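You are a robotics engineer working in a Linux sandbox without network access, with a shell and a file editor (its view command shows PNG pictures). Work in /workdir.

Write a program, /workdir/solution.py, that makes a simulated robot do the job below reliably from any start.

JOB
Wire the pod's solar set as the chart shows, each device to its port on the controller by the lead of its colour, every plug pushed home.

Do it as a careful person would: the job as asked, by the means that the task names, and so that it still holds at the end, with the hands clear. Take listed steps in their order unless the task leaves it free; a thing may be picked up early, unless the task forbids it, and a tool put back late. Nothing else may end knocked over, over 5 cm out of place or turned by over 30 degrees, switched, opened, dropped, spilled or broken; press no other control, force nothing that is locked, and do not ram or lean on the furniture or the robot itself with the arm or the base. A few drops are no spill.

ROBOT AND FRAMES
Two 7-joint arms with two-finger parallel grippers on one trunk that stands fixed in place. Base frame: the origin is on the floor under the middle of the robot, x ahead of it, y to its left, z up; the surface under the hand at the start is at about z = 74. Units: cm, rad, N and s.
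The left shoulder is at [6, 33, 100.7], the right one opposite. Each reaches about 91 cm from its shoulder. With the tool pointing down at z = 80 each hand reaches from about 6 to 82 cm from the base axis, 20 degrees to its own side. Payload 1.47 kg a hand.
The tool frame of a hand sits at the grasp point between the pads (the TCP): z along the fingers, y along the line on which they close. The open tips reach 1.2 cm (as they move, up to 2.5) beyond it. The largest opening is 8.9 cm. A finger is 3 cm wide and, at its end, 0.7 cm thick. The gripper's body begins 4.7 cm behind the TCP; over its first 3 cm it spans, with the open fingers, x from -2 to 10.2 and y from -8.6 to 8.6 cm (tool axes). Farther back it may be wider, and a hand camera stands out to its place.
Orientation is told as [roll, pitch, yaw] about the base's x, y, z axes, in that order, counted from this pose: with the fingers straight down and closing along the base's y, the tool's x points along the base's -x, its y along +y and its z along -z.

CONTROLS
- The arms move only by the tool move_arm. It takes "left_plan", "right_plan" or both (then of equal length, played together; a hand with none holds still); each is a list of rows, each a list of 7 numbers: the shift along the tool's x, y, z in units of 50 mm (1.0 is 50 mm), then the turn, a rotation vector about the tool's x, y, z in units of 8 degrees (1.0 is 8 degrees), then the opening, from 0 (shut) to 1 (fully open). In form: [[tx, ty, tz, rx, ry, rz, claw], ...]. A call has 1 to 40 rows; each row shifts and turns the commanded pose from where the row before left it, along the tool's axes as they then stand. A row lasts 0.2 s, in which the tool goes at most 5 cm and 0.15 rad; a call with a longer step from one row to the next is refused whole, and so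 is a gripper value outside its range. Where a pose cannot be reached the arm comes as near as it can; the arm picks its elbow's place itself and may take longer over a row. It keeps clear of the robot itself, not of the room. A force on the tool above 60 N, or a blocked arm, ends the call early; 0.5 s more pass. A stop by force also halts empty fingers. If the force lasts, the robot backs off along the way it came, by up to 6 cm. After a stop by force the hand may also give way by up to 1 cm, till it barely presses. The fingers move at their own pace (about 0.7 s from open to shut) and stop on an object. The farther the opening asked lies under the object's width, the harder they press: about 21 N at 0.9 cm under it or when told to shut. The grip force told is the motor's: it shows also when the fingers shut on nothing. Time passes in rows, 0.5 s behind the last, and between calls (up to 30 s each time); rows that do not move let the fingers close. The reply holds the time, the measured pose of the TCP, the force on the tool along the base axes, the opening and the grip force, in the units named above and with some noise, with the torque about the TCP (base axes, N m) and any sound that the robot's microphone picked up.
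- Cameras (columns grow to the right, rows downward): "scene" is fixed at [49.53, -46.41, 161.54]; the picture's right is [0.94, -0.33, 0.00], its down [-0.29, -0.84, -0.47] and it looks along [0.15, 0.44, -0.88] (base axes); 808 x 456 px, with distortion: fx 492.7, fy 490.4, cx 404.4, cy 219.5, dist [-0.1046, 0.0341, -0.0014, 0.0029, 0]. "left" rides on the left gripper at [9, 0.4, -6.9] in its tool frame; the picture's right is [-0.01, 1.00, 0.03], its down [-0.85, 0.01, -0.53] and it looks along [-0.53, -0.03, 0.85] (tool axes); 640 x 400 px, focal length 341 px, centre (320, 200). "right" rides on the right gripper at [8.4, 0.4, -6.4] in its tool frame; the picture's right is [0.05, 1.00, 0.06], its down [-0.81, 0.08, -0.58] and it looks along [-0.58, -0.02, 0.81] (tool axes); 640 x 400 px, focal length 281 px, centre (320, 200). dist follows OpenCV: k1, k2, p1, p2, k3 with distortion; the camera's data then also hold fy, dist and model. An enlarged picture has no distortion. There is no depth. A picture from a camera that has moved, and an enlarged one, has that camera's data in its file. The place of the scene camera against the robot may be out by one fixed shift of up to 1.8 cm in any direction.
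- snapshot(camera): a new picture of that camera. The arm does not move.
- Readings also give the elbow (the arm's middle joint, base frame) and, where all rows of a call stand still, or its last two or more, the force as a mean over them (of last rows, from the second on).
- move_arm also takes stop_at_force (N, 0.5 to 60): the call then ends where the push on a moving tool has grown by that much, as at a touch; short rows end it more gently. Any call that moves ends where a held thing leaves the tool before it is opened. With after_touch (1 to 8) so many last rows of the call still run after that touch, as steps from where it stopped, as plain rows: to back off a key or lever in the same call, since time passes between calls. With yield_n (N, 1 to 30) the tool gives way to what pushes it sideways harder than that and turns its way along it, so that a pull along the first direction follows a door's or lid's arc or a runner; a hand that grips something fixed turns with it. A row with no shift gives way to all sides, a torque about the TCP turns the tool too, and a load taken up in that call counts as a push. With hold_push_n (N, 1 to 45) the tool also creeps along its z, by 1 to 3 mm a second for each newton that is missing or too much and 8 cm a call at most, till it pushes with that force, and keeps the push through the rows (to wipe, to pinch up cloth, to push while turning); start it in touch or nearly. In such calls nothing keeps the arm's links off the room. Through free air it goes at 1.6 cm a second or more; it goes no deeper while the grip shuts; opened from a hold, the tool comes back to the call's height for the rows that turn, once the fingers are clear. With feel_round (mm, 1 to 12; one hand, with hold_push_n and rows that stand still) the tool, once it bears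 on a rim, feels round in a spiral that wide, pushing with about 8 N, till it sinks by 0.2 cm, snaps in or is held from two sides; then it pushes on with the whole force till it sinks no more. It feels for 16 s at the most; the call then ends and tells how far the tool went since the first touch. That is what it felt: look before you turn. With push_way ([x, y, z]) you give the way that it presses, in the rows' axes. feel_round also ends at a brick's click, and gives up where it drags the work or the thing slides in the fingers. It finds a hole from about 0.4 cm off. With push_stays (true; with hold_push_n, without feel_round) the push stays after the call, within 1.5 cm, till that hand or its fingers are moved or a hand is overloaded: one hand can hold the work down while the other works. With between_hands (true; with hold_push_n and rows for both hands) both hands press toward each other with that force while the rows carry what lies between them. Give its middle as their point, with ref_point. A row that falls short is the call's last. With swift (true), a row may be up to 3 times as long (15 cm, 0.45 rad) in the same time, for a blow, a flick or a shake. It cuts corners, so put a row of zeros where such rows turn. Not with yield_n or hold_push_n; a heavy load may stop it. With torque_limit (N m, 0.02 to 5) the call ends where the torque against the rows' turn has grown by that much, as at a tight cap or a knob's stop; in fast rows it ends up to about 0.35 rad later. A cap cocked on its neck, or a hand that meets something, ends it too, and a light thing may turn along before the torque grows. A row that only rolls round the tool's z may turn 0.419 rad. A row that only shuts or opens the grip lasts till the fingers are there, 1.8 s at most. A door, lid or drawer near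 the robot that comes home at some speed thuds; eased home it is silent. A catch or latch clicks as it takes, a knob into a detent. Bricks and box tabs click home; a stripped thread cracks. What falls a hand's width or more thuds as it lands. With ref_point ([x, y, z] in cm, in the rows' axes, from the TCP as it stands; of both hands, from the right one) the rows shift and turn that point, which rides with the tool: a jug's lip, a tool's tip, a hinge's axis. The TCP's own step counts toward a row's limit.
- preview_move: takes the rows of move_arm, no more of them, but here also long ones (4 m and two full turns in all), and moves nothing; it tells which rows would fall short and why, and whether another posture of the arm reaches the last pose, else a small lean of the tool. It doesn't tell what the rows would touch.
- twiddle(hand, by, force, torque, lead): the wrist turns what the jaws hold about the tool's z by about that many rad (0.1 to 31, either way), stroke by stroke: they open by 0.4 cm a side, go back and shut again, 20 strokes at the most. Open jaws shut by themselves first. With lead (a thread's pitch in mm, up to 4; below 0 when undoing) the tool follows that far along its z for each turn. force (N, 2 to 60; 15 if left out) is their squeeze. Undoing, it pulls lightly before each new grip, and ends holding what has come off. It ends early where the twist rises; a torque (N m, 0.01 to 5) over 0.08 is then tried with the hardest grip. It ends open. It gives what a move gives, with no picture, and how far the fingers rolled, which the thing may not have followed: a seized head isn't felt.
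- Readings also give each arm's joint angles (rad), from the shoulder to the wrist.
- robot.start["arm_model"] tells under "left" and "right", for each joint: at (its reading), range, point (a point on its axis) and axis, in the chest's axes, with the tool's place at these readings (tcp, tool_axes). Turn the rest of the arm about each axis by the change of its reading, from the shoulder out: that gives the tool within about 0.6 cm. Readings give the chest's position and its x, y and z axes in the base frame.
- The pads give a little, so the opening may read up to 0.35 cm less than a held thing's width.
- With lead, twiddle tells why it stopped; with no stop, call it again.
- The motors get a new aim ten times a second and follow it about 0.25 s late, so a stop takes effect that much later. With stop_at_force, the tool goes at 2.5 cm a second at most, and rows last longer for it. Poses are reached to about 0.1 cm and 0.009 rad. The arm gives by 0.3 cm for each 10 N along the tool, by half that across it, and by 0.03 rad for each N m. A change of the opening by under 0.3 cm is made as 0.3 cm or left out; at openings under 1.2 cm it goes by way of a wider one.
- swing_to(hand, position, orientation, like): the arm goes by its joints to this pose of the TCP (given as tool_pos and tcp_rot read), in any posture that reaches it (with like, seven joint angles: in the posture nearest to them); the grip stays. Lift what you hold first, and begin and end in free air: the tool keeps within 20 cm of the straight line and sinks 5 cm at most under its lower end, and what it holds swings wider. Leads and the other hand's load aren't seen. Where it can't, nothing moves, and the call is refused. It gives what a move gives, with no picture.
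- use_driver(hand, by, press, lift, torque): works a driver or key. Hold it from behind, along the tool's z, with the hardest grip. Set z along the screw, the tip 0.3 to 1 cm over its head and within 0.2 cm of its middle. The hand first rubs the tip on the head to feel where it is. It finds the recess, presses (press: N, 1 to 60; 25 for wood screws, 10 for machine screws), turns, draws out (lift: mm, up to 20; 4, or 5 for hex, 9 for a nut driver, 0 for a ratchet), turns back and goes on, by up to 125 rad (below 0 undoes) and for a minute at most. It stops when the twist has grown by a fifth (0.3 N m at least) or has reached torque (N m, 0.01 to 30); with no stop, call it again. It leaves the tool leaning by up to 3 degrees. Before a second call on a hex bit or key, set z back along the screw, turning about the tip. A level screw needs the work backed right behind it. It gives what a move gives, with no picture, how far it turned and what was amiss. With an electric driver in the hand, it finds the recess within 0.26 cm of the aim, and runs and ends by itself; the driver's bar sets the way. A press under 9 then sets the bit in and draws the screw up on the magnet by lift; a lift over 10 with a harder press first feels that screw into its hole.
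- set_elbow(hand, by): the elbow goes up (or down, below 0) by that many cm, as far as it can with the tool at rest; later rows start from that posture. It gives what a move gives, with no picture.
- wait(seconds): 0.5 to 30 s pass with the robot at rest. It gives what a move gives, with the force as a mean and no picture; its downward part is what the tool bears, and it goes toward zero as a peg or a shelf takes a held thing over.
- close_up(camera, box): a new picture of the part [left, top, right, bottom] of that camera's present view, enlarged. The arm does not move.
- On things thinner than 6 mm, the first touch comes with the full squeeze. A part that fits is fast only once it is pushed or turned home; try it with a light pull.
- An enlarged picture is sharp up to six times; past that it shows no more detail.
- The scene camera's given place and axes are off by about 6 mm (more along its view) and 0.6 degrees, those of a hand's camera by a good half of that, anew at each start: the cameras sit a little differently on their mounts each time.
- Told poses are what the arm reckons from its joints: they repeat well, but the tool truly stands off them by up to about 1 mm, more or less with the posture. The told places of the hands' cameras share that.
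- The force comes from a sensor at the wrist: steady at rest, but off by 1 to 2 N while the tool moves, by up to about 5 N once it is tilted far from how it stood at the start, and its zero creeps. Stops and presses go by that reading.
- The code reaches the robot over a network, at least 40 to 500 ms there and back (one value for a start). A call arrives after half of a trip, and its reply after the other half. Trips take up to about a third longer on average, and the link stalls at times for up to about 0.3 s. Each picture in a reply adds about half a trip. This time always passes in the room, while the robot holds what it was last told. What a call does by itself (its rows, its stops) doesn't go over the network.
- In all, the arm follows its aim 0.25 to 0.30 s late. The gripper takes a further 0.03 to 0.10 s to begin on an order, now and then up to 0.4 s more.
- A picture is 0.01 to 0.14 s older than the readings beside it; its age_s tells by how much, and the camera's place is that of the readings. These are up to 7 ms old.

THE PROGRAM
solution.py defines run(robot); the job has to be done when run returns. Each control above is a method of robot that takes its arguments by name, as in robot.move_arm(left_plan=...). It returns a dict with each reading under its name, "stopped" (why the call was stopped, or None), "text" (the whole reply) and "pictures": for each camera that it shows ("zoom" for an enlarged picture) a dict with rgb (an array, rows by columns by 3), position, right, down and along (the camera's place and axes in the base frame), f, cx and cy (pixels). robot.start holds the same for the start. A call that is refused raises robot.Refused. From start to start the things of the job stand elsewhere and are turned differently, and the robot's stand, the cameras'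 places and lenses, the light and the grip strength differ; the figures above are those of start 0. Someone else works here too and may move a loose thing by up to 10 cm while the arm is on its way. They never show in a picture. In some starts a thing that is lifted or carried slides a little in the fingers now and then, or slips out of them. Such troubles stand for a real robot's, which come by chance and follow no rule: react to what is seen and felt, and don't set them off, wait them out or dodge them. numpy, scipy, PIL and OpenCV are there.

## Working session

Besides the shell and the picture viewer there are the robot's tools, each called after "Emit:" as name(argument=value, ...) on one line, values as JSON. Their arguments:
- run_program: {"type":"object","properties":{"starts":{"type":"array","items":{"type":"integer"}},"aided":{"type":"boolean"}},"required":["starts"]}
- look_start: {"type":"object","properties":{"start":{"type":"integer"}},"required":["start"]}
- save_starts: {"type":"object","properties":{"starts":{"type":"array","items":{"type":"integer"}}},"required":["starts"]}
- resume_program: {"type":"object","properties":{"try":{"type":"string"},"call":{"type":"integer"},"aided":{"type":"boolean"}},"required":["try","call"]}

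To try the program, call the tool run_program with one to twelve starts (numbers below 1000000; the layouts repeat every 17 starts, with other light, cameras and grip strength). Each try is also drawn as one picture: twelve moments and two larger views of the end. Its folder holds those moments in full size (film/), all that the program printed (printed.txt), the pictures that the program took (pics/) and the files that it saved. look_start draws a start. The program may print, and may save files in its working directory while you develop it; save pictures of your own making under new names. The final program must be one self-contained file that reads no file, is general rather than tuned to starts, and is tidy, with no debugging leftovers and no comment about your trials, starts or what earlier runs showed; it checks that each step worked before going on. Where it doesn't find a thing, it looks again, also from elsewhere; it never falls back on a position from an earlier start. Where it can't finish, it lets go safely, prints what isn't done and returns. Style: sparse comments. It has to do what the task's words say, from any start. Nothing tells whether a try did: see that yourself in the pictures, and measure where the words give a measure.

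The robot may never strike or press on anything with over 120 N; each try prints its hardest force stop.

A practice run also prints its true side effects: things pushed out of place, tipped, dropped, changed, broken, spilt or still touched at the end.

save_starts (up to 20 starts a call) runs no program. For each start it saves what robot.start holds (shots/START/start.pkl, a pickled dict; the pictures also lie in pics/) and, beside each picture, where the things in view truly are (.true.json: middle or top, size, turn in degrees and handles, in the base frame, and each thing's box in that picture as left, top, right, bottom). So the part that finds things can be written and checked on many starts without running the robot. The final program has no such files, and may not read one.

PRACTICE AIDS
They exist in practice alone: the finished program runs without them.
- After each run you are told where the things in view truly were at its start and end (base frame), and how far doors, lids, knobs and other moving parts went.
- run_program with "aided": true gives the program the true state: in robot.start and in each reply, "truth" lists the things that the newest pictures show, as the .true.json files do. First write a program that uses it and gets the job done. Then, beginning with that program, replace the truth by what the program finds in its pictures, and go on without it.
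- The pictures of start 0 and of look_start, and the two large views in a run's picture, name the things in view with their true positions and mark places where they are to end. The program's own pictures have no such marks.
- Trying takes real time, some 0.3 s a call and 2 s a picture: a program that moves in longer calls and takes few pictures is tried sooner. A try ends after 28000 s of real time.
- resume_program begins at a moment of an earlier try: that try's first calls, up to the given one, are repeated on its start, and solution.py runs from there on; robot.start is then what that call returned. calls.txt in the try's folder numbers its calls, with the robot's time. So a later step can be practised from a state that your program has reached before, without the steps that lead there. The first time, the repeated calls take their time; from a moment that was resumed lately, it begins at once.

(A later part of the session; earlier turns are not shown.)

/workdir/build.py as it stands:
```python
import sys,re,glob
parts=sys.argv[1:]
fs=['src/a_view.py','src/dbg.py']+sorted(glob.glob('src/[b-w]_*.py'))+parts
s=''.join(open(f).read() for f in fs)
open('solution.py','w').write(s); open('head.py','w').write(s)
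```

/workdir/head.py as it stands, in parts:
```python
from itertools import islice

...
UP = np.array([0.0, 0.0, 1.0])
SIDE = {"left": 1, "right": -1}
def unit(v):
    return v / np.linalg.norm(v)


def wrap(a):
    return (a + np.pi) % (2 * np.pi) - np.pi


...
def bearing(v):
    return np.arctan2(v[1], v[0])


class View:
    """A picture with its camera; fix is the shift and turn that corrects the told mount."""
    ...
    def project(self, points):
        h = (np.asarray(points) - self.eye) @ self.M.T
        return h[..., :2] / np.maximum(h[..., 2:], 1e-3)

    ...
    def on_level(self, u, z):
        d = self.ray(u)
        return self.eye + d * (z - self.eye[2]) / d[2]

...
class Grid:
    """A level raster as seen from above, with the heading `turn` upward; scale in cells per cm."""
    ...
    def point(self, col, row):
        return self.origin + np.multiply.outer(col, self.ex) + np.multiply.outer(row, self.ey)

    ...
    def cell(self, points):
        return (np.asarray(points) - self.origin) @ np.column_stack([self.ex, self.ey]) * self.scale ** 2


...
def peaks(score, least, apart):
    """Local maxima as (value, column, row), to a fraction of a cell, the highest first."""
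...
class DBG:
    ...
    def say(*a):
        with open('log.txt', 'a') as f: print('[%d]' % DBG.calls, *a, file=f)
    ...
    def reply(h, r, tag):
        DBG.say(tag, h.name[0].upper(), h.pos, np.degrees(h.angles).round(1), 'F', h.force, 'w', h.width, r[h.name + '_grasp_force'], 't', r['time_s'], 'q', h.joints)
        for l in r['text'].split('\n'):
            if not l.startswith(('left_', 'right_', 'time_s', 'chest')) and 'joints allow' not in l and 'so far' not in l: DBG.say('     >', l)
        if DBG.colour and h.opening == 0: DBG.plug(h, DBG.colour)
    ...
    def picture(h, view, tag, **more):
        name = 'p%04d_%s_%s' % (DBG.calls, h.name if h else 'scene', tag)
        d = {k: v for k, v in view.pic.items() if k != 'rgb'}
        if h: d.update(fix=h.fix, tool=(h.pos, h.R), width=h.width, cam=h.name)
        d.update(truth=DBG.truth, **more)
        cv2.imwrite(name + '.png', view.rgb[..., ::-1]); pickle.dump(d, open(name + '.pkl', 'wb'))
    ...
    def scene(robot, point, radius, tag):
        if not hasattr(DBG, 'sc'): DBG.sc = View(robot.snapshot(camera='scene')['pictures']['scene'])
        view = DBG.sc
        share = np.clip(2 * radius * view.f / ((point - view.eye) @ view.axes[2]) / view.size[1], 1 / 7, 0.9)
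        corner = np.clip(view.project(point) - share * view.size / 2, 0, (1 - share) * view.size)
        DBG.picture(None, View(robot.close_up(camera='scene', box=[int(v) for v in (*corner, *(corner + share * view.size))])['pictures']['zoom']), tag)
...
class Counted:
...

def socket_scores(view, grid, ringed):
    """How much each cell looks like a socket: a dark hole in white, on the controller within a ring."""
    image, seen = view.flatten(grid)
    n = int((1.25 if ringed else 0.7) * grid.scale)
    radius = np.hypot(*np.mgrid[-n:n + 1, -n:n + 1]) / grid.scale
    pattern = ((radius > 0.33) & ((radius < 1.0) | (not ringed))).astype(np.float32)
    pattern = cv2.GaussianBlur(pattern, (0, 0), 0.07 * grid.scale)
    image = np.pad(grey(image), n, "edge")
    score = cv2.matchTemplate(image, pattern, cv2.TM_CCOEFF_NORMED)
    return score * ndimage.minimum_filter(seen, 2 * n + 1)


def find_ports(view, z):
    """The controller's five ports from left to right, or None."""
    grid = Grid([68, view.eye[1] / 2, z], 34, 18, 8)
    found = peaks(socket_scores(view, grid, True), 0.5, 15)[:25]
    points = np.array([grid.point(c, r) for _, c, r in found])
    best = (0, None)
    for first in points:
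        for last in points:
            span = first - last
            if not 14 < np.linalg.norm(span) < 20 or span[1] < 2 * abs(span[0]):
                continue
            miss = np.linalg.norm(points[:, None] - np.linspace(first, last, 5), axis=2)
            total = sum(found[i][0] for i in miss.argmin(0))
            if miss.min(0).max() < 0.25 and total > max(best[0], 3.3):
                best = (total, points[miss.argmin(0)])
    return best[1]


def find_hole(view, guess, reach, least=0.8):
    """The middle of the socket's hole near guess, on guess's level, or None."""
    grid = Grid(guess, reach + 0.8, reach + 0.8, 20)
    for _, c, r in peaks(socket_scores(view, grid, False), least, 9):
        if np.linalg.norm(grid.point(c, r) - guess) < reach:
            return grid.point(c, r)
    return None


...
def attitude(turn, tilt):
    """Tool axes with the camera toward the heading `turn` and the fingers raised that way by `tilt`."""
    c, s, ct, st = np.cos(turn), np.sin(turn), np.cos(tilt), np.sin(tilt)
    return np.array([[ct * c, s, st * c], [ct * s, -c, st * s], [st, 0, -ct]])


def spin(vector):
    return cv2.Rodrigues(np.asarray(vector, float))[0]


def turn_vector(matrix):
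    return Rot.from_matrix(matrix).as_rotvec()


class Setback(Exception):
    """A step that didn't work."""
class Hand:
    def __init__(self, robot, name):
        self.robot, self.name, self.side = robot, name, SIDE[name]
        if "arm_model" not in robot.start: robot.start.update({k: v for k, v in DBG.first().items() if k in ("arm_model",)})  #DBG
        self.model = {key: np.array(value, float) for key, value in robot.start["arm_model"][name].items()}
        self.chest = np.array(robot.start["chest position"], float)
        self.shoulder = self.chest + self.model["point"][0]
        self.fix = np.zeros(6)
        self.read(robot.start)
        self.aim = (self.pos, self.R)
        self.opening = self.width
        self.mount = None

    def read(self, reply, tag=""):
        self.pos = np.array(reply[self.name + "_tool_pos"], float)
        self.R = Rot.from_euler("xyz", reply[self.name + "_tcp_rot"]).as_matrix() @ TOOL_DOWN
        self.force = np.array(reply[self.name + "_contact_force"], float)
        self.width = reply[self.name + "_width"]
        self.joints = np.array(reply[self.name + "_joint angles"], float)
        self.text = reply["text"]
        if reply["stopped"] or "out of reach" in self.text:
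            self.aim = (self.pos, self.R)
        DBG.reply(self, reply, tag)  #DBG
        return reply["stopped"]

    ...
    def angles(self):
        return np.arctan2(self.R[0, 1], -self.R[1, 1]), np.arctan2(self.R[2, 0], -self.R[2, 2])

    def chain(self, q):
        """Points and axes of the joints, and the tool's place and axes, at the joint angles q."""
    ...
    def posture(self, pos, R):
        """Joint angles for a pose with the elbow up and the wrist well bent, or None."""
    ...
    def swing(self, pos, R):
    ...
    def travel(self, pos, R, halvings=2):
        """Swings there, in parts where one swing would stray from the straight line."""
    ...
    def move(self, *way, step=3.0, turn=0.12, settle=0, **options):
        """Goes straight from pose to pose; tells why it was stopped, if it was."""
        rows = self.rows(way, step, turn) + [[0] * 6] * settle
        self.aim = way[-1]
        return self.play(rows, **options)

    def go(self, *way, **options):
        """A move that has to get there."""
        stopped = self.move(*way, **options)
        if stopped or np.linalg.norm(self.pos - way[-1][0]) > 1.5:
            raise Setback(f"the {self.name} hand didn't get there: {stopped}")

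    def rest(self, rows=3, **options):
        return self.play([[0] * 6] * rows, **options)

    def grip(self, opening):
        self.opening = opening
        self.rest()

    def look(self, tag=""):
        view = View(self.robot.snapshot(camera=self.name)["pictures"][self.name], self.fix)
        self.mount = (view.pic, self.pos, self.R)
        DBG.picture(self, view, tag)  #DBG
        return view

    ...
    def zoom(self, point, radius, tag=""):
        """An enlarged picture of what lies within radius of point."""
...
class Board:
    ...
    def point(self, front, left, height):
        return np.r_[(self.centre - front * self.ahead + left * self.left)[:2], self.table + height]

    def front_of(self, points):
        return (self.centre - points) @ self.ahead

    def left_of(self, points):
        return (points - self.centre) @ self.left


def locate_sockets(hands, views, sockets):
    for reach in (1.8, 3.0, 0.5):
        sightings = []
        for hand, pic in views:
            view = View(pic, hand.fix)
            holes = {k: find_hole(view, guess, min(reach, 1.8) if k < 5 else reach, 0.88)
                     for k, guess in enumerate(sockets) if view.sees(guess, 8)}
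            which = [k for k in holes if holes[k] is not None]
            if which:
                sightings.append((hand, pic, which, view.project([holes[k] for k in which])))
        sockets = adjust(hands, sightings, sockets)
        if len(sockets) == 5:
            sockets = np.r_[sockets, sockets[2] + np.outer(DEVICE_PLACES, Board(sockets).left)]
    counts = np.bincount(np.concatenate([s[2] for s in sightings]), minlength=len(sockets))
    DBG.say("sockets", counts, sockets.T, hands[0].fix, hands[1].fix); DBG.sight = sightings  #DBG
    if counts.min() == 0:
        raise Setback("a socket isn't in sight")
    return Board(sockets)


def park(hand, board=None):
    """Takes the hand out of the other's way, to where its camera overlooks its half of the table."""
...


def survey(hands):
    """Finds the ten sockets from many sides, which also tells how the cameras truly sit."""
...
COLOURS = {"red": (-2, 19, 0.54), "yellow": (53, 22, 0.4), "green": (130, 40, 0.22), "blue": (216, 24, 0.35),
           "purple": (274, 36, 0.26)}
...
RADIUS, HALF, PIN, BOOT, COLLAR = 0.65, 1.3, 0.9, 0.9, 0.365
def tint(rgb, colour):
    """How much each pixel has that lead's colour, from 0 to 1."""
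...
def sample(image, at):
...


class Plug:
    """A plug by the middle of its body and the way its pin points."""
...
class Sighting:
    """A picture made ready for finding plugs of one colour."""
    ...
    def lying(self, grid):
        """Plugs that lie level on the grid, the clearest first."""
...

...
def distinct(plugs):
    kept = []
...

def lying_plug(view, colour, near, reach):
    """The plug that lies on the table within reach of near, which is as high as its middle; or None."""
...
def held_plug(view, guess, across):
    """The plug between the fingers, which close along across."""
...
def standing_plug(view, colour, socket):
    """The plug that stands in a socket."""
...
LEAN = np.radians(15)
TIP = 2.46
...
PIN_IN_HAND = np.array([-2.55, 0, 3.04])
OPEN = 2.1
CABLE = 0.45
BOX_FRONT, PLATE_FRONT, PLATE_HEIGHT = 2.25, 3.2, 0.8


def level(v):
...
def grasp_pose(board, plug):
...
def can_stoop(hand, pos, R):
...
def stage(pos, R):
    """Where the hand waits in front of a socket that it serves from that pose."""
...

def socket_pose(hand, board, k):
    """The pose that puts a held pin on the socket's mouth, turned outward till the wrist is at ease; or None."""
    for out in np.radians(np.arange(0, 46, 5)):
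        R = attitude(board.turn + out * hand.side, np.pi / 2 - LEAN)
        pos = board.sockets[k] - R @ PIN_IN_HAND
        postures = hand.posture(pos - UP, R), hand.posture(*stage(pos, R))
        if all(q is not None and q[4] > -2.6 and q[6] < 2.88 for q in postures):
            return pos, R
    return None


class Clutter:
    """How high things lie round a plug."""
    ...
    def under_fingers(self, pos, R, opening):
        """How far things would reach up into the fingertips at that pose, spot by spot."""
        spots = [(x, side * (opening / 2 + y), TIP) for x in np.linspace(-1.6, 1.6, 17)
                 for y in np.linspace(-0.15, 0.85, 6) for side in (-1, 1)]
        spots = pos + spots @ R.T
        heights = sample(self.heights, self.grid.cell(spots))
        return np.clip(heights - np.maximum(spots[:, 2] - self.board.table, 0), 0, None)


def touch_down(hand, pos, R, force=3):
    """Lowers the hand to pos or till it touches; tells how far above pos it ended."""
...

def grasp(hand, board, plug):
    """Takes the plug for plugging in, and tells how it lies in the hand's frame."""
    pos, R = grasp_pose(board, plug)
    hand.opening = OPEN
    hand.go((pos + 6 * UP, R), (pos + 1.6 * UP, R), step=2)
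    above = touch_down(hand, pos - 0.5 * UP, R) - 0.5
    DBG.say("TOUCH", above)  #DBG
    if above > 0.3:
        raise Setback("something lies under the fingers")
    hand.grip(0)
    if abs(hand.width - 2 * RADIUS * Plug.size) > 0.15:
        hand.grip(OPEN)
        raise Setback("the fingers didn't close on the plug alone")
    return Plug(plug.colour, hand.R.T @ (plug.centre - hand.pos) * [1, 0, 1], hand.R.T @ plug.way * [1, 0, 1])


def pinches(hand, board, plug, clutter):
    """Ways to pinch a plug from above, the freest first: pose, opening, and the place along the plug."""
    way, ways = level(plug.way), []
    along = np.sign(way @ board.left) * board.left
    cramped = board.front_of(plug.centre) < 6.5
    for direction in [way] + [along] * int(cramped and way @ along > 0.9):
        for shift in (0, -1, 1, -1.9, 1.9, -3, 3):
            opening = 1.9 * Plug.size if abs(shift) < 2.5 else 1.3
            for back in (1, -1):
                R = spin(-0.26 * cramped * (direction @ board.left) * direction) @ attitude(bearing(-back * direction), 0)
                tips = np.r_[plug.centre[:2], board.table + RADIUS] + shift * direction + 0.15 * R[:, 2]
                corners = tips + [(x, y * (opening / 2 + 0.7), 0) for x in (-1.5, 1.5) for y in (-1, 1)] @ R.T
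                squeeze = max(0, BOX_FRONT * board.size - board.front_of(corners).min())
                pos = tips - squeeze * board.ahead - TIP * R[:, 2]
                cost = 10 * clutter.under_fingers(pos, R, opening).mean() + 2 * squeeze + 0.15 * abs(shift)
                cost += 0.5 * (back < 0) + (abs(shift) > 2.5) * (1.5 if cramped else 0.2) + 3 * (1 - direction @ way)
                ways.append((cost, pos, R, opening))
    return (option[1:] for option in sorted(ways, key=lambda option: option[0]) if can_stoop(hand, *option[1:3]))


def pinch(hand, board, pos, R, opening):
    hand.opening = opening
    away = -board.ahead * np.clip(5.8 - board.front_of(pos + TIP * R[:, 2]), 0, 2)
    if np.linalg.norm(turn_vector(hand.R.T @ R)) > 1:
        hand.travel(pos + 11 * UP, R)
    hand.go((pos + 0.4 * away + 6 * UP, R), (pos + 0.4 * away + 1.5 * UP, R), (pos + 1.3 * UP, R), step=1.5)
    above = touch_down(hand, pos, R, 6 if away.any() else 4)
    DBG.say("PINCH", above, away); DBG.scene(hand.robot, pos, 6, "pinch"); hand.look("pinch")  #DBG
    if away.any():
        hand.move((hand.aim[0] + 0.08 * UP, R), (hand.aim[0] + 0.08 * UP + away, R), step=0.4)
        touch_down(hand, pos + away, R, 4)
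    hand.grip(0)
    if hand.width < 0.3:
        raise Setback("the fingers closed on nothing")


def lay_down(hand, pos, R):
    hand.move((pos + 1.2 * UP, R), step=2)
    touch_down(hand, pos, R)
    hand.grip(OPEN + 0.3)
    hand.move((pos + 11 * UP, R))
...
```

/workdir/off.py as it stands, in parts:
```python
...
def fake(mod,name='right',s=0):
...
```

```bash
cd /workdir && python3 - <<'E'
import re
s=open('src/b_board.py').read()
s=s.replace('def socket_scores(view, grid, ringed):','def socket_scores(view, grid, rim):')
s=s.replace('n = int((1.25 if ringed else 0.7) * grid.scale)','n = int(rim * grid.scale)')
s=s.replace('((radius > 0.33) & ((radius < 1.0) | (not ringed)))','((radius > 0.33) & (radius < 1.0))')
s=s.replace('socket_scores(view, grid, True)','socket_scores(view, grid, 1.25)')
s=s.replace('def find_hole(view, guess, reach, least=0.8):','def find_hole(view, guess, reach, rim=0.7):')
s=s.replace('peaks(socket_scores(view, grid, False), least, 9)','peaks(socket_scores(view, grid, rim), 0.88, 9)')
open('src/b_board.py','w').write(s)
s=open('src/d_survey.py').read()
s=s.replace('if k < 5 else reach, 0.88)','if k < 5 else reach)')
open('src/d_survey.py','w').write(s)

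s=open('src/g_moves.py').read()
s=s.replace('np.clip(heights - np.maximum(spots[:, 2] - self.board.table, 0), 0, None)','np.clip(heights + self.board.table - spots[:, 2], 0, None)')
i=s.index('def pinches(')
s=s[:i]+'''def pinches(hand, board, plug, clutter):
    """Ways to pinch a plug from above, the freest first, each as a pose and an opening."""
    way, options = level(plug.way), []
    along = np.sign(way @ board.left) * board.left
    cramped = board.front_of(plug.centre) < 5.5
    for shift in (0, -1, 1, -1.8, 1.8, -3, 3):
        opening, choices = 1.85 * Plug.size if abs(shift) < 2.5 else 1.3, []
        for direction, roll, back in product([way, along][:1 + int(cramped and way @ along > 0.9)], (0, 0.15, 0.3), (1, -1)):
            R = spin(-roll * (direction @ board.left) * direction) @ attitude(bearing(-back * direction), 0)
            tips = np.r_[plug.centre[:2], board.table + RADIUS * Plug.size] + shift * direction + 0.3 * R[:, 2]
            corners = tips + [(x, y * (opening / 2 + 0.7), 0) for x in (-1.5, 1.5) for y in (-1, 1)] @ R.T
            squeeze = max(0, BOX_FRONT * board.size - board.front_of(corners).min())
            pos = tips - squeeze * board.ahead - TIP * R[:, 2]
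            blocked = np.sort(clutter.under_fingers(pos, R, opening))[-3]
            cost = 6 * blocked ** 2 + 2 * squeeze + 0.2 * abs(shift) + 0.5 * (back < 0) + 3 * (1 - direction @ way)
            choices.append((cost + abs(roll - 0.25 * cramped), pos, R, opening))
        choices.sort(key=lambda choice: choice[0])
        options += islice((choice for choice in choices if can_stoop(hand, *choice[1:3])), 1)
    return [option[1:] for option in sorted(options, key=lambda option: option[0])]


def pinch(hand, board, pos, R, opening):
    hand.opening = opening
    away = -board.ahead * np.clip(0.4 * (5.8 - board.front_of(pos + TIP * R[:, 2])), 0, 0.8)
    if np.linalg.norm(turn_vector(hand.R.T @ R)) > 1:
        hand.travel(pos + 11 * UP, R)
    hand.go((pos + away + 6 * UP, R), (pos + away + 1.7 * UP, R), (pos + 1.4 * UP, R), step=1.5)
    hand.move((pos, R), step=0.15, stop_at_force=7)
    DBG.say("PINCH", hand.pos - pos, away); hand.look("pinch")  #DBG
    hand.grip(0)
    if hand.width < 0.3:
        raise Setback("the fingers closed on nothing")


def lay_down(hand, pos, R):
    hand.move((pos + 1.2 * UP, R), step=2)
    touch_down(hand, pos, R)
    hand.grip(OPEN + 0.3)
    hand.move((pos + 11 * UP, R))


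def hoist(hand, board, spot, socket):
    """Lifts the whole lead clear of the others, and starts to lay it out from spot toward socket."""
    R, top = attitude(0, 0.8), board.table + HANGING
    above = np.array([np.clip(hand.pos[0], 46, 54), hand.side * np.clip(hand.side * hand.pos[1], -6, 30), top])
    over = np.array([np.clip(spot[0] - 5, 42, 56), hand.side * np.clip(hand.side * spot[1], -7, 30), top])
    hand.glide(above, R)
    DBG.picture(None, View(hand.robot.snapshot(camera="scene")["pictures"]["scene"]), "hoist")  #DBG
    hand.go((over, R), step=2, settle=2)
    DBG.picture(None, View(hand.robot.snapshot(camera="scene")["pictures"]["scene"]), "over")  #DBG
    hand.go((over - 8 * UP, R), (over - 24 * UP + 10 * level(socket - spot), R), step=2)


def covered(view, plug, socket, R):
    """Whether a cable shows on the socket, in the gap between the fingers that hold plug above it."""
    middle = view.on_level(view.project(plug.centre), socket[2])
    middle = socket + R[:, 1] * ((middle - socket) @ R[:, 1]) + CABLE / 2 * UP
    for colour in COLOURS:
        aheads = np.linspace(-0.6, 0.2 if colour == plug.colour else 0.6, 9)
        spots = middle + [a * level(R[:, 2]) + b * R[:, 1] for a in aheads for b in (-0.3, 0, 0.3)]
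        if sample(tint(view.rgb, colour), view.project(spots)).sum() > 1.5:
            return True
    return False


def sweep(hand, pos, R, stroke):
    """Pushes a cable off the socket with the pin, which is at its mouth at the pose pos."""
    low = pos + 0.17 * UP
    start = low - 1.8 * unit(stroke)
    hand.go((start + 2 * UP, R), (start, R), (low + stroke, R), (low, R), step=0.6)


def press(hand, R, unloaded, limit):
    """Pushes straight down till the plug snaps in and is borne firmly; tells whether it snapped."""
    start, snaps = hand.pos, hand.snaps
    # The arm gives forward under the load, so the aim goes back as it goes down.
    down = -UP - 0.35 * level(R[:, 2])
    for _ in range(14):
        snapped = hand.snaps > snaps
        sideways = (start - hand.pos) * [1, 1, 0]
        stopped = hand.move((hand.aim[0] + sideways + 0.4 * down, R @ hand.R.T @ hand.aim[1]), step=0.15, settle=2)
        DBG.say("   PRESS", hand.pos - start, hand.force - unloaded)  #DBG
        load = (hand.force - unloaded)[2]
        if stopped or (snapped and load > 10) or (load > limit and hand.snaps == snaps) or start[2] - hand.pos[2] > 1.3:
            break
    hand.move((hand.pos, hand.R), step=0.5, settle=2)


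def enter(hand, pos, R):
    """Lowers the pin from the socket's mouth and pushes it on; tells whether it found the hole."""
    hand.go((pos + UP, R), (pos + 0.4 * UP, R), step=0.5, settle=3)
    unloaded = hand.force
    hand.go((pos + (pos - hand.pos) * [1, 1, 0] - 0.4 * UP, R), step=0.15, settle=2)
    DBG.say("   CONTACT", hand.pos - pos, hand.force - unloaded)  #DBG
    if pos[2] - hand.pos[2] < 0.02 * (hand.force - unloaded)[2]:
        return False
    hand.go((hand.aim[0] + (hand.force - unloaded) * [0.04, 0.04, 0] - 0.15 * UP, R), settle=2)
    DBG.say("   EASED", hand.pos - pos, hand.force - unloaded)  #DBG
    press(hand, R, unloaded, 17)
    return True


def press_on_shoulder(hand, socket, plug, R):
    """Shuts the fingers round the boot of a plug that stands proud, and pushes on its body."""
    pos = plug.along(-HALF) + 0.3 * UP - R @ [-1.5, 0, 1.8]
    hand.opening = OPEN
    hand.go((pos - 4 * level(R[:, 2]), R), (pos, R), step=1.5)
    hand.grip(0)
    unloaded = hand.force
    hand.go((pos + (socket - plug.along(-HALF)) * [1, 1, 0], R))
    press(hand, R, unloaded, 42)


def pull_out(hand, plug, R):
    """Draws a plug from its socket, and tells how it lies in the hand's frame."""
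    pos = plug.along(HALF + PIN) - R @ PIN_IN_HAND + 0.3 * UP + 0.25 * level(R[:, 2])
    hand.opening = OPEN + 0.2
    hand.go((pos - 3 * R[:, 2], R), (pos, R), step=1.5)
    hand.grip(0)
    gripped = in_hand(hand, plug)
    hand.go((pos + 2 * UP + 0.5 * level(R[:, 2]), R), (pos + 3.5 * UP, R), step=0.3)
    return gripped


def let_go(hand, pos, R):
    """Leaves the plug in its socket and backs off to where the camera sees it."""
    hand.grip(OPEN + 0.2)
    hand.move((hand.aim[0] - 2 * R[:, 2], R), stand_off(pos, R), step=1.5)
'''
s=s.replace('''    return Plug(plug.colour, hand.R.T @ (plug.centre - hand.pos) * [1, 0, 1], hand.R.T @ plug.way * [1, 0, 1])
''','''    return in_hand(hand, plug)
''')
s=s.replace('''def grasp(hand, board, plug):''','''def in_hand(hand, plug):
    return Plug(plug.colour, hand.R.T @ (plug.centre - hand.pos) * [1, 0, 1], hand.R.T @ plug.way * [1, 0, 1])


def grasp(hand, board, plug):''')
s=s.replace('''def socket_pose(''','''def stand_off(pos, R):
    return pos - 6 * R[:, 2] - 0.8 * UP, R


def socket_pose(''')
s=s.replace('CABLE = 0.45\n','CABLE = 0.45\n# From this height of the hand, a lead hangs clear of the table.\nHANGING = 53\n')
open('src/g_moves.py','w').write(s)

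s=open('src/a_view.py').read()
s=s.replace('from itertools import islice','from itertools import islice, product')
open('src/a_view.py','w').write(s)

s=open('src/c_hand.py').read()
s=s.replace('''        self.fix = np.zeros(6)
''','''        self.fix = np.zeros(6)
        self.snaps = 0
''')
s=s.replace('''        self.text = reply["text"]
        if reply["stopped"] or "out of reach" in self.text:''','''        self.snaps += any("heard" in line and "snap" in line for line in reply["text"].splitlines())
        if reply["stopped"] or "out of reach" in reply["text"]:''')
s=s.replace('''    def rest(self''','''    def glide(self, pos, R):
        """Goes there at an even pace, turning the way that the joints allow."""
        goal = self.posture(pos, R)
        if goal is None:
            raise Setback(f"the {self.name} hand can't reach there")
        way = [(self.pos + (pos - self.pos) * t, self.chain(self.joints + (goal - self.joints) * t)[3]) for t in (1 / 3, 2 / 3)]
        self.go(*way, (pos, R), step=2)

    def rest(self''')
open('src/c_hand.py','w').write(s)
E
cat > src/w_job.py <<'E'


WIRING = {"red": (6, 0), "yellow": (5, 1), "blue": (8, 2), "green": (9, 3), "purple": (7, 4)}


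class Job:
    def __init__(self, robot):
        self.hands = [Hand(robot, name) for name in SIDE]
        self.board, self.wiring, self.home, self.overviews = None, {}, set(), []

    def work(self):
        for hand in self.hands:
            hand.grip(OPEN)
        self.board = survey(self.hands)
        pickle.dump(self.board.sockets, open("sockets.pkl", "wb"))  #DBG
        Plug.size = self.board.size
        self.wiring = WIRING
        spans = {colour: np.ptp(self.board.left_of(self.board.sockets[list(ends)])) for colour, ends in self.wiring.items()}
        # A short run leaves a big loop that gets in the way, so those come last.
        for colour in sorted(spans, key=lambda colour: spans[colour] if spans[colour] > 20 else 100 - spans[colour]):
            self.wire(colour)

    def wire(self, colour):
        ends, troubles = self.wiring[colour], 0
        for _ in range(9):
            open_ends = [k for k in ends if k not in self.home]
            if not open_ends:
                return
            try:
                plugs = self.loose_plugs(colour, len(open_ends))
                if len(open_ends) == 1 and (not plugs or troubles > 3):
                    troubles = 0
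                    self.lay_anew(colour, self.other_end(colour, open_ends[0]))
                else:
                    self.connect(*self.next_end(plugs, open_ends, troubles), troubles)
                troubles = 0
            except Setback as setback:
                print(colour, str(setback)[:60]); DBG.say("SETBACK", setback); DBG.scene(self.hands[0].robot, self.board.point(12, 0, 5), 32, "setback")  #DBG
                troubles += 1
            self.clear_hands()

    def other_end(self, colour, k):
        return sum(self.wiring[colour]) - k

    def table_grid(self):
        return Grid(self.board.point(20, 0, RADIUS * Plug.size), 56, 17.5, 4, self.board.turn)

    def loose_plugs(self, colour, wanted):
        """The plugs of that colour on the table, seen from the parked hands and, if need be, from elsewhere."""
        self.clear_hands()
        self.overviews = [hand.look("park") for hand in self.hands]
        found = self.examine(colour, zip(self.hands, self.overviews), wanted, [])
        for front, out, turn, tilt in ((20, 8, 0, 0.55), (13, 30, 0.3, 0.45), (24, 16, -0.5, 0.25)):
            for hand in self.hands:
                pose = self.board.point(front, out * hand.side, 30), attitude(turn * hand.side, tilt)
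                if sum(plug.score > 0.68 for plug in found) < wanted and hand.posture(*pose) is not None:
                    hand.swing(*pose)
                    found = self.examine(colour, [(hand, hand.look("more"))], wanted, found)
                    park(hand, self.board)
        return [plug for plug in found if plug.score > 0.55][:wanted]

    def examine(self, colour, views, wanted, found):
        hints = [(plug, hand) for hand, view in views for plug in Sighting(view, colour).lying(self.table_grid())]
        for hint, hand in sorted(hints, key=lambda pair: -pair[0].score)[:5]:
            sure = [plug for plug in found if plug.score > 0.68]
            if len(sure) < wanted and hint.score > 0.3 and all(np.linalg.norm(p.centre - hint.centre) > 2.5 for p in sure):
                plug = lying_plug(hand.zoom(hint.centre, 4.5, "z" + colour), colour, hint.centre, 3)
                DBG.say("HINT", colour, hint.centre, "%.2f" % hint.score, plug and "%.2f" % plug.score)  #DBG
                found = distinct(found + [plug]) if plug else found
        return found

    def next_end(self, plugs, ends, troubles):
        """A plug and the socket on its side: the device's first, unless that plug is hard to take."""
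        board = self.board
        if not plugs:
            raise Setback("no loose plug is in sight")
        if len(ends) == 1:
            return plugs[0], ends[0]
        outward = board.sockets[ends[0]] - board.sockets[ends[1]]
        if len(plugs) == 1:
            return plugs[0], ends[int((plugs[0].centre - board.centre) @ outward < 0)]
        plugs = sorted(plugs, key=lambda plug: -plug.centre @ outward)
        cramped = board.front_of(plugs[0].centre) < 5 < board.front_of(plugs[1].centre)
        first = (int(cramped) + troubles // 2) % 2
        return plugs[first], ends[first]

    def hand_for(self, k, plug=None):
        """The hand that can best serve socket k and take the plug there, or None."""
        options = []
        for hand in self.hands:
            pose, socket = socket_pose(hand, self.board, k), self.board.sockets[k]
            across = -hand.side * (np.array([(plug.centre if plug else socket)[1], socket[1]]) - self.board.centre[1] / 2)
            if pose and across.max() < 16 and (not plug or can_stoop(hand, *grasp_pose(self.board, plug))):
                options.append((across.sum() + 60 * abs(bearing(pose[1][:, 2]) - self.board.turn), hand))
        return min(options, key=lambda option: option[0], default=(0, None))[1]

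    def look_closely(self, hand, plug):
        """Brings the hand over the plug and finds it anew, with what lies round it."""
        colour = plug.colour
        for _ in range(2):
            pos, R = grasp_pose(self.board, plug)
            for R in (R, attitude(bearing(plug.way), -LEAN), attitude(0, 0)):
                if hand.posture(pos + 11 * UP, R) is not None:
                    break
            hand.travel(pos + 11 * UP, R, 1)
            near = np.r_[plug.centre[:2], self.board.table + RADIUS * Plug.size]
            view = hand.zoom(near, 4.2, "pre" + colour)
            plug = lying_plug(view, colour, near, 3)
            if plug and plug.score > 0.55:
                DBG.say("CLOSE", colour, plug.centre, plug.way, "%.2f" % plug.score, "front %.1f" % self.board.front_of(plug.centre)); DBG.plug(hand, colour)  #DBG
                return plug, Clutter(self.board, [view], plug, Grid(np.r_[plug.centre[:2], near[2]], 6, 6, 8))
            hints = Sighting(hand.look("wide"), colour).lying(Grid(near, 12, 12, 4))
            if not hints or hints[0].score < 0.45:
                break
            plug = hints[0]
        raise Setback("the plug isn't where it was")

    def connect(self, plug, k, troubles):
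        board = self.board
        for tugs in range(4):
            chosen = self.hand_for(k, plug)
            hand = chosen or self.hands[int(plug.centre[1] < board.centre[1] / 2)]
            park(self.hands[hand is self.hands[0]], board)
            plug, clutter = self.look_closely(hand, plug)
            pos, R = grasp_pose(board, plug)
            crowded = np.sum(clutter.under_fingers(pos + 0.1 * UP, R, OPEN) > 0.08) > 2
            outlying = abs(board.left_of(plug.along(10))) > 46
            DBG.say("PLAN", hand.name, k, "unchosen" * (not chosen), "crowded" * bool(crowded), "outlying" * bool(outlying), troubles)  #DBG
            if chosen and can_stoop(hand, pos, R) and not outlying and (tugs > 1 or not crowded) and (tugs or troubles % 3 < 2):
                gripped = grasp(hand, board, plug)
                lifted = pos + 10 * UP - board.ahead * max(0, 13 - board.front_of(pos))
                DBG.plug(hand, plug.colour); DBG.colour = plug.colour  #DBG
                hand.go((pos + 4 * UP, R), (lifted, R), step=1.5)
                return self.carry(hand, gripped, k, (lifted - 10 * UP, R))
            plug = self.tug(hand, plug, clutter, k, chosen is None, troubles)
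        raise Setback("the plug won't lie where it can be taken")

    def room(self, plug):
        """The table's points, and a function that tells how far points are from the other leads."""
        grid = self.table_grid()
        clutter = Clutter(self.board, self.overviews, plug, grid)
        room = (ndimage.distance_transform_edt(~clutter.others & clutter.seen) / grid.scale).astype(np.float32)
        return grid.points(), lambda points: sample(room, grid.cell(points))

    def free_spot(self, plug, way, k, hand_over):
        board, (points, room) = self.board, self.room(plug)
        moved = np.linalg.norm(points - plug.centre, axis=2)
        front = board.front_of(points)
        cost = 0.07 * moved - 0.03 * (points - plug.centre) @ level(plug.way)
        cost -= np.minimum(np.min([room(points + a * way) for a in (-1.5, 0, 1.5)], 0), 3)
        excesses = [8 - front, front - 23, np.abs(board.left_of(points + 10 * way)) - 42, 2.5 - moved]
        other = self.other_end(plug.colour, k)
        if other in self.home:
            excesses.append(np.linalg.norm(points - board.sockets[other], axis=2) - TRAILING)
        if hand_over:
            excesses.append((np.abs(board.left_of(points) - board.left_of(board.sockets[k]) / 2) - 15) / 3)
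        cost += np.clip(excesses, 0, None).sum(0)
        return points[np.unravel_index(cost.argmin(), cost.shape)]

    def landing_spot(self, colour, k):
        """Where the loose end is to lie once the other one is in socket k."""
        board, socket = self.board, self.board.sockets[k]
        points, room = self.room(Plug(colour, socket, -UP))
        front, away = board.front_of(points), np.linalg.norm(points - socket, axis=2)
        cost = 0.3 * np.abs(away - TRAILING) + 0.08 * np.abs(board.left_of(points))
        cost += np.clip([12 - front, front - 24], 0, None).sum(0)
        cost -= np.mean([np.minimum(room(points + a * (points - socket)), 4) for a in (-0.1, 0, 0.1)], 0)
        return points[np.unravel_index(cost.argmin(), cost.shape)]

    def tug(self, hand, plug, clutter, k, hand_over, troubles):
        """Moves a plug that can't be taken as it lies to a free spot."""
        board = self.board
        options = pinches(hand, board, plug, clutter)[:4]
        if not options:
            raise Setback("the plug is out of reach")
        pos, R, opening = options[troubles % len(options)]
        turn = 0.0
        if plug.way @ board.ahead > 0.7:
            turn = 0.7 * wrap(bearing(np.sign(plug.way @ board.left) * board.left) - bearing(plug.way))
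        swivel = spin(turn * UP)
        spot = self.free_spot(plug, swivel @ level(plug.way), k, hand_over)
        DBG.say("TUG", R.T @ (plug.centre - pos), "%.1f roll %.2f" % (opening, R[2, 1]), spot - plug.centre)  #DBG
        pinch(hand, board, pos, R, opening)
        end = np.r_[(spot + swivel @ (pos - plug.centre))[:2], hand.pos[2]]
        hand.go((hand.aim[0] + 3 * UP, R), (end + 3 * UP, swivel @ R), step=1.5)
        lay_down(hand, end, swivel @ R)
        return Plug(plug.colour, spot, swivel @ level(plug.way))

    def carry(self, hand, gripped, k, resting):
        """Takes a gripped plug to socket k and plugs it in, or else lays it down at the pose resting."""
        board, colour = self.board, gripped.colour
        waiting = stage(*socket_pose(hand, board, k))
        if self.other_end(colour, k) not in self.home:
            spot = self.landing_spot(colour, k)
            DBG.say("LAND", spot)  #DBG
            hoist(hand, board, spot, board.sockets[k])
        hand.travel(*waiting)
        if not self.plug_in(hand, gripped, k):
            hand.go((hand.aim[0] + 2 * UP, waiting[1]), waiting, step=1.5)
            hand.travel(resting[0] + 10 * UP, resting[1])
            lay_down(hand, *resting)
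            raise Setback("the plug wouldn't go in")
        DBG.colour = None; DBG.say("DONE", colour, k); DBG.scene(hand.robot, board.point(12, 0, 5), 32, "done")  #DBG

    def line_up(self, hand, gripped, k):
        """Where the hand has the pin at the mouth of socket k, with that cleared; None if the plug sits badly."""
        socket = self.board.sockets[k]
        pos, R = socket_pose(hand, self.board, k)
        for stroke in (2.4, -3.2, None):
            hand.go((pos + 2 * UP, R), step=1.5, settle=2)
            guess = Plug(gripped.colour, hand.pos + hand.R @ gripped.centre, hand.R @ gripped.way)
            view = hand.zoom(guess.along(0.6), 2.4, "held" + guess.colour)
            plug, hole = held_plug(view, guess, hand.R[:, 1]), find_hole(view, socket, 0.4, 0.5)
            DBG.say("HELD %.2f" % plug.score, gripped.centre, hand.R.T @ (plug.centre - guess.centre), hand.R.T @ (plug.way + UP), "hole", hole if hole is None else hole - socket); DBG.plug(hand, plug.colour)  #DBG
            if plug.score < 0.5 or np.linalg.norm(plug.centre - guess.centre) > 0.4 or plug.way[2] > -0.98:
                return None
            mouth = (socket if hole is None else hole) - R @ hand.R.T @ (plug.along(HALF + PIN) - hand.pos)
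            if stroke is None or not covered(view, plug, socket, R):
                return mouth
            DBG.say("SWEEP", stroke)  #DBG
            sweep(hand, mouth, R, stroke * self.board.ahead)

    def standing(self, hand, colour, k):
        """The plug in socket k, and how far its body stands above the socket."""
        socket = self.board.sockets[k]
        plug = standing_plug(hand.zoom(socket + 1.5 * UP, 3, "out" + colour), colour, socket)
        DBG.say("STAND %d %.2f gap %.2f" % (k, plug.score, plug.along(HALF)[2] - socket[2]), plug.way); DBG.plug(hand, colour)  #DBG
        return plug, plug.along(HALF)[2] - socket[2]

    def plug_in(self, hand, gripped, k):
        """Tells whether the plug went home; if not, it is still in the hand."""
        pos, R = socket_pose(hand, self.board, k)
        for ahead in (0, 0.25, -0.25):
            mouth, snaps = self.line_up(hand, gripped, k), hand.snaps
            if mouth is None:
                break
            if not enter(hand, mouth + ahead * level(R[:, 2]), R):
                continue
            for pushed in (False, True):
                let_go(hand, pos, R)
                plug, gap = self.standing(hand, gripped.colour, k)
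                if (gap < 0.25 or plug.score < 0.7) if hand.snaps > snaps else (pushed and gap < 0 and plug.score > 0.7):
                    self.home.add(k)
                    return True
                if plug.score < 0.5:
                    raise Setback("the plug fell over")
                if not pushed:
                    press_on_shoulder(hand, self.board.sockets[k], plug, R)
            gripped = pull_out(hand, plug, R)
        return False

    def lay_anew(self, colour, k):
        """Gets a stray end back onto the table by lifting the lead at its other end, which is in socket k."""
        board, hand = self.board, self.hand_for(k)
        pos, R = socket_pose(hand, board, k)
        hand.travel(*stage(pos, R))
        hand.go(stand_off(pos, R))
        plug, _ = self.standing(hand, colour, k)
        DBG.say("ANEW"); DBG.colour = colour  #DBG
        if plug.score < 0.5:
            return self.home.discard(k)
        gripped = pull_out(hand, plug, R)
        self.home.discard(k)
        resting = Plug(colour, board.point(14, 0.8 * board.left_of(pos), RADIUS), hand.side * board.left)
        self.carry(hand, gripped, k, grasp_pose(board, resting))

    def clear_hands(self):
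        for hand in self.hands:
            if hand.opening < OPEN:
                hand.grip(OPEN)
            if self.board and hand.pos[2] < self.board.table + 13:
                back = max(0, (15 if hand.angles[1] > 1 else 7) - self.board.front_of(hand.pos))
                way = level(hand.R[:, 2]) if hand.angles[1] > 1 else self.board.ahead
                hand.move((np.r_[(hand.pos - back * way)[:2], self.board.table + 13.5], hand.aim[1]))
            park(hand, self.board)


def run(robot):
    robot = Counted(robot)  #DBG
    job = Job(robot)
    try:  #DBG
        job.work()
    except Exception:  #DBG
        import traceback; DBG.say(traceback.format_exc()); print("CRASH", traceback.format_exc()[-200:]); return  #DBG
    print(sorted(job.home))
    DBG.scene(robot, job.board.point(5, 0, 5), 30, "end")  #DBG
    for hand in job.hands:  #DBG
        for out, ks in ((4, (0, 1, 2) if hand.side > 0 else (3, 4)), (24, (5, 6) if hand.side > 0 else (7, 8, 9))):  #DBG
            hand.travel(job.board.point(15, out * hand.side, 17), attitude(0.012 * out * hand.side, 0.85))  #DBG
            for k in ks: job.standing(hand, [c for c in WIRING if k in WIRING[c]][0], k)  #DBG
        park(hand, job.board)  #DBG
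E
sed -i 's/^HANGING = 53/HANGING = 53\n# With one end plugged in, the other lies at ease this far from the socket.\nTRAILING = 37/' src/g_moves.py
python3 build.py; cat > t_cov.py <<'E'
from ld import *
import glob,off,head,time
from head import *
for r in sorted(glob.glob('runs/014*')):
    b=Board(pickle.load(open(r+'/sockets.pkl','rb'))); Plug.size=b.size
    for f in sorted(glob.glob(r+'/*held*.pkl')):
        v,d=load(f); pos,R=d['tool']; col=f.split('held')[1][:-4]
        k=np.linalg.norm(b.sockets-pos,axis=1).argmin()
        p=held_plug(v,Plug(col,pos+R@[-.42,0,2.47],-UP),R[:,1]); h=find_hole(v,b.sockets[k],.4,.5)
        print(f[14:22],covered(v,p,b.sockets[k],R),h if h is None else (h-b.sockets[k])[:2],end=' | ')
    for f in sorted(glob.glob(r+'/*_pre*.pkl')):
        v,d=load(f); pos,R=d['tool']; col=f.split('_pre')[1][:-4]
        p=lying_plug(v,col,v.on_level(v.size/2,b.table+.65),3)
        if p is None or p.score<.55 or b.front_of(p.centre)>6.5: continue
        h=off.fake(head,d['cam']); t=time.time()
        o=pinches(h,b,p,Clutter(b,[v],p,Grid(np.r_[p.centre[:2],b.table+.65],6,6,8)))
        print('\n',f[14:22],'%.1f'%b.front_of(p.centre),[('%.1f %.2f'%((R.T@(p.centre-pos))[0],R[2,1])) for pos,R,_ in o[:4]],'%.1fs'%(time.time()-t),end='')
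    for n in SIDE:
        h=off.fake(head,n)
        print([h.posture(b.point(15,o*h.side,17),attitude(.012*o*h.side,.85)) is not None for o in (4,24)],[h.posture(np.array([x,y*h.side,128.]),attitude(0,.8)) is not None for x in (42,56) for y in (-7,30)])
E
python3 t_cov.py
```

```text
34/p0066 False [-0.03  0.01] | 34/p0099 False [-0.03 -0.01] | 34/p0191 False [-0.02  0.02] | 34/p0252 False [-0.02 -0.02] | 34/p0297 False None | 34/p0462 True None | 34/p0534 False [-0.    0.01] | 34/p0564 False [ 0.01 -0.02] | 34/p0626 False [-0.02 -0.01] | 34/p0663 False None | 34/p0697 True None | 
 34/p0132 4.9 ['0.0 -0.28', '-1.0 -0.28', '1.0 -0.28', '-1.8 -0.14'] 0.2s
 34/p0165 3.8 ['3.0 0.30', '0.0 0.15', '-1.0 0.15', '1.0 0.15'] 0.2s
 34/p0320 4.0 ['0.0 -0.30', '1.0 -0.29', '-1.0 -0.30', '1.8 -0.29'] 0.2s
 34/p0338 4.8 ['0.0 -0.29', '-1.0 -0.29', '1.0 -0.29', '-1.8 -0.29'] 0.2s
 34/p0356 4.9 ['-0.0 -0.29', '-1.0 -0.29', '1.0 -0.29', '-1.8 -0.29'] 0.2s
 34/p0375 5.6 ['0.0 0.00', '-1.0 0.00', '1.0 0.00', '-1.8 0.00'] 0.2s
 34/p0588 5.1 ['0.0 0.00', '1.8 0.15', '1.0 0.00', '-1.0 0.00'] 0.2s[True, True] [True, True, True, True]
[True, True] [True, True, True, True]
36/p0066 False [-0.05  0.01] | 36/p0123 False [-0.05 -0.02] | 36/p0316 False [-0.04 -0.04] | 36/p0349 False [-0.05 -0.04] | 36/p0381 True None | 36/p0468 False [-0.06 -0.1 ] | 36/p0511 False [-0.08 -0.11] | 36/p0568 False [-0.07 -0.02] | 36/p0625 False [-0.07  0.03] | 36/p0658 True None | 
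 36/p0146 6.1 ['0.0 0.00', '-1.0 0.00', '1.0 0.00', '1.8 0.00'] 0.2s
 36/p0164 5.8 ['0.0 0.00', '-1.0 0.00', '1.0 0.00', '1.8 0.00'] 0.2s
 36/p0185 5.6 ['0.0 0.00', '-1.0 0.00', '1.0 0.00', '-1.8 0.00'] 0.2s
 36/p0207 5.4 ['0.0 0.00', '-1.0 0.00', '1.0 0.00', '-1.8 0.00'] 0.2s
 36/p0228 5.4 ['0.0 0.00', '-1.0 0.00', '1.0 0.00', '-1.8 0.00'] 0.2s
 36/p0249 5.5 ['0.0 0.00', '-1.0 0.00', '1.0 0.00', '-1.8 0.00'] 0.2s
 36/p0270 5.4 ['0.0 0.00', '-1.0 0.00', '1.0 0.00', '-1.8 0.00'] 0.2s
 36/p0291 5.5 ['0.0 0.00', '-1.0 0.00', '1.0 0.00', '-1.8 0.00'] 0.2s
 36/p0615 6.0 ['0.0 0.00', '-1.0 0.00', '1.0 0.00', '-1.8 0.00'] 0.2s[True, True] [True, True, True, True]
[True, False] [True, True, True, True]
```

```bash
cd /workdir && python3 - <<'E'
s=open('src/w_job.py').read()
s=s.replace('''            hand.travel(job.board.point(15, out * hand.side, 17), attitude(0.012 * out * hand.side, 0.85))  #DBG
''','''            try: hand.travel(job.board.point(13, out * hand.side, 13), attitude(0.015 * out * hand.side, 0.85))  #DBG
            except Setback: continue  #DBG
''')
open('src/w_job.py','w').write(s)
E
python3 build.py; python3 - <<'E'
import symtable,builtins
src=open('/workdir/solution.py').read()
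t=symtable.symtable(src,'s','exec'); G={s.get_name() for s in t.get_symbols() if s.is_assigned() or s.is_imported()}|set(dir(builtins))
def w(t):
    for s in t.get_symbols():
        if s.is_global() and s.get_name() not in G: print('undefined',s.get_name(),t.get_name())
    for c in t.get_children(): w(c)
w(t)
E
```

```text
(no output)
```

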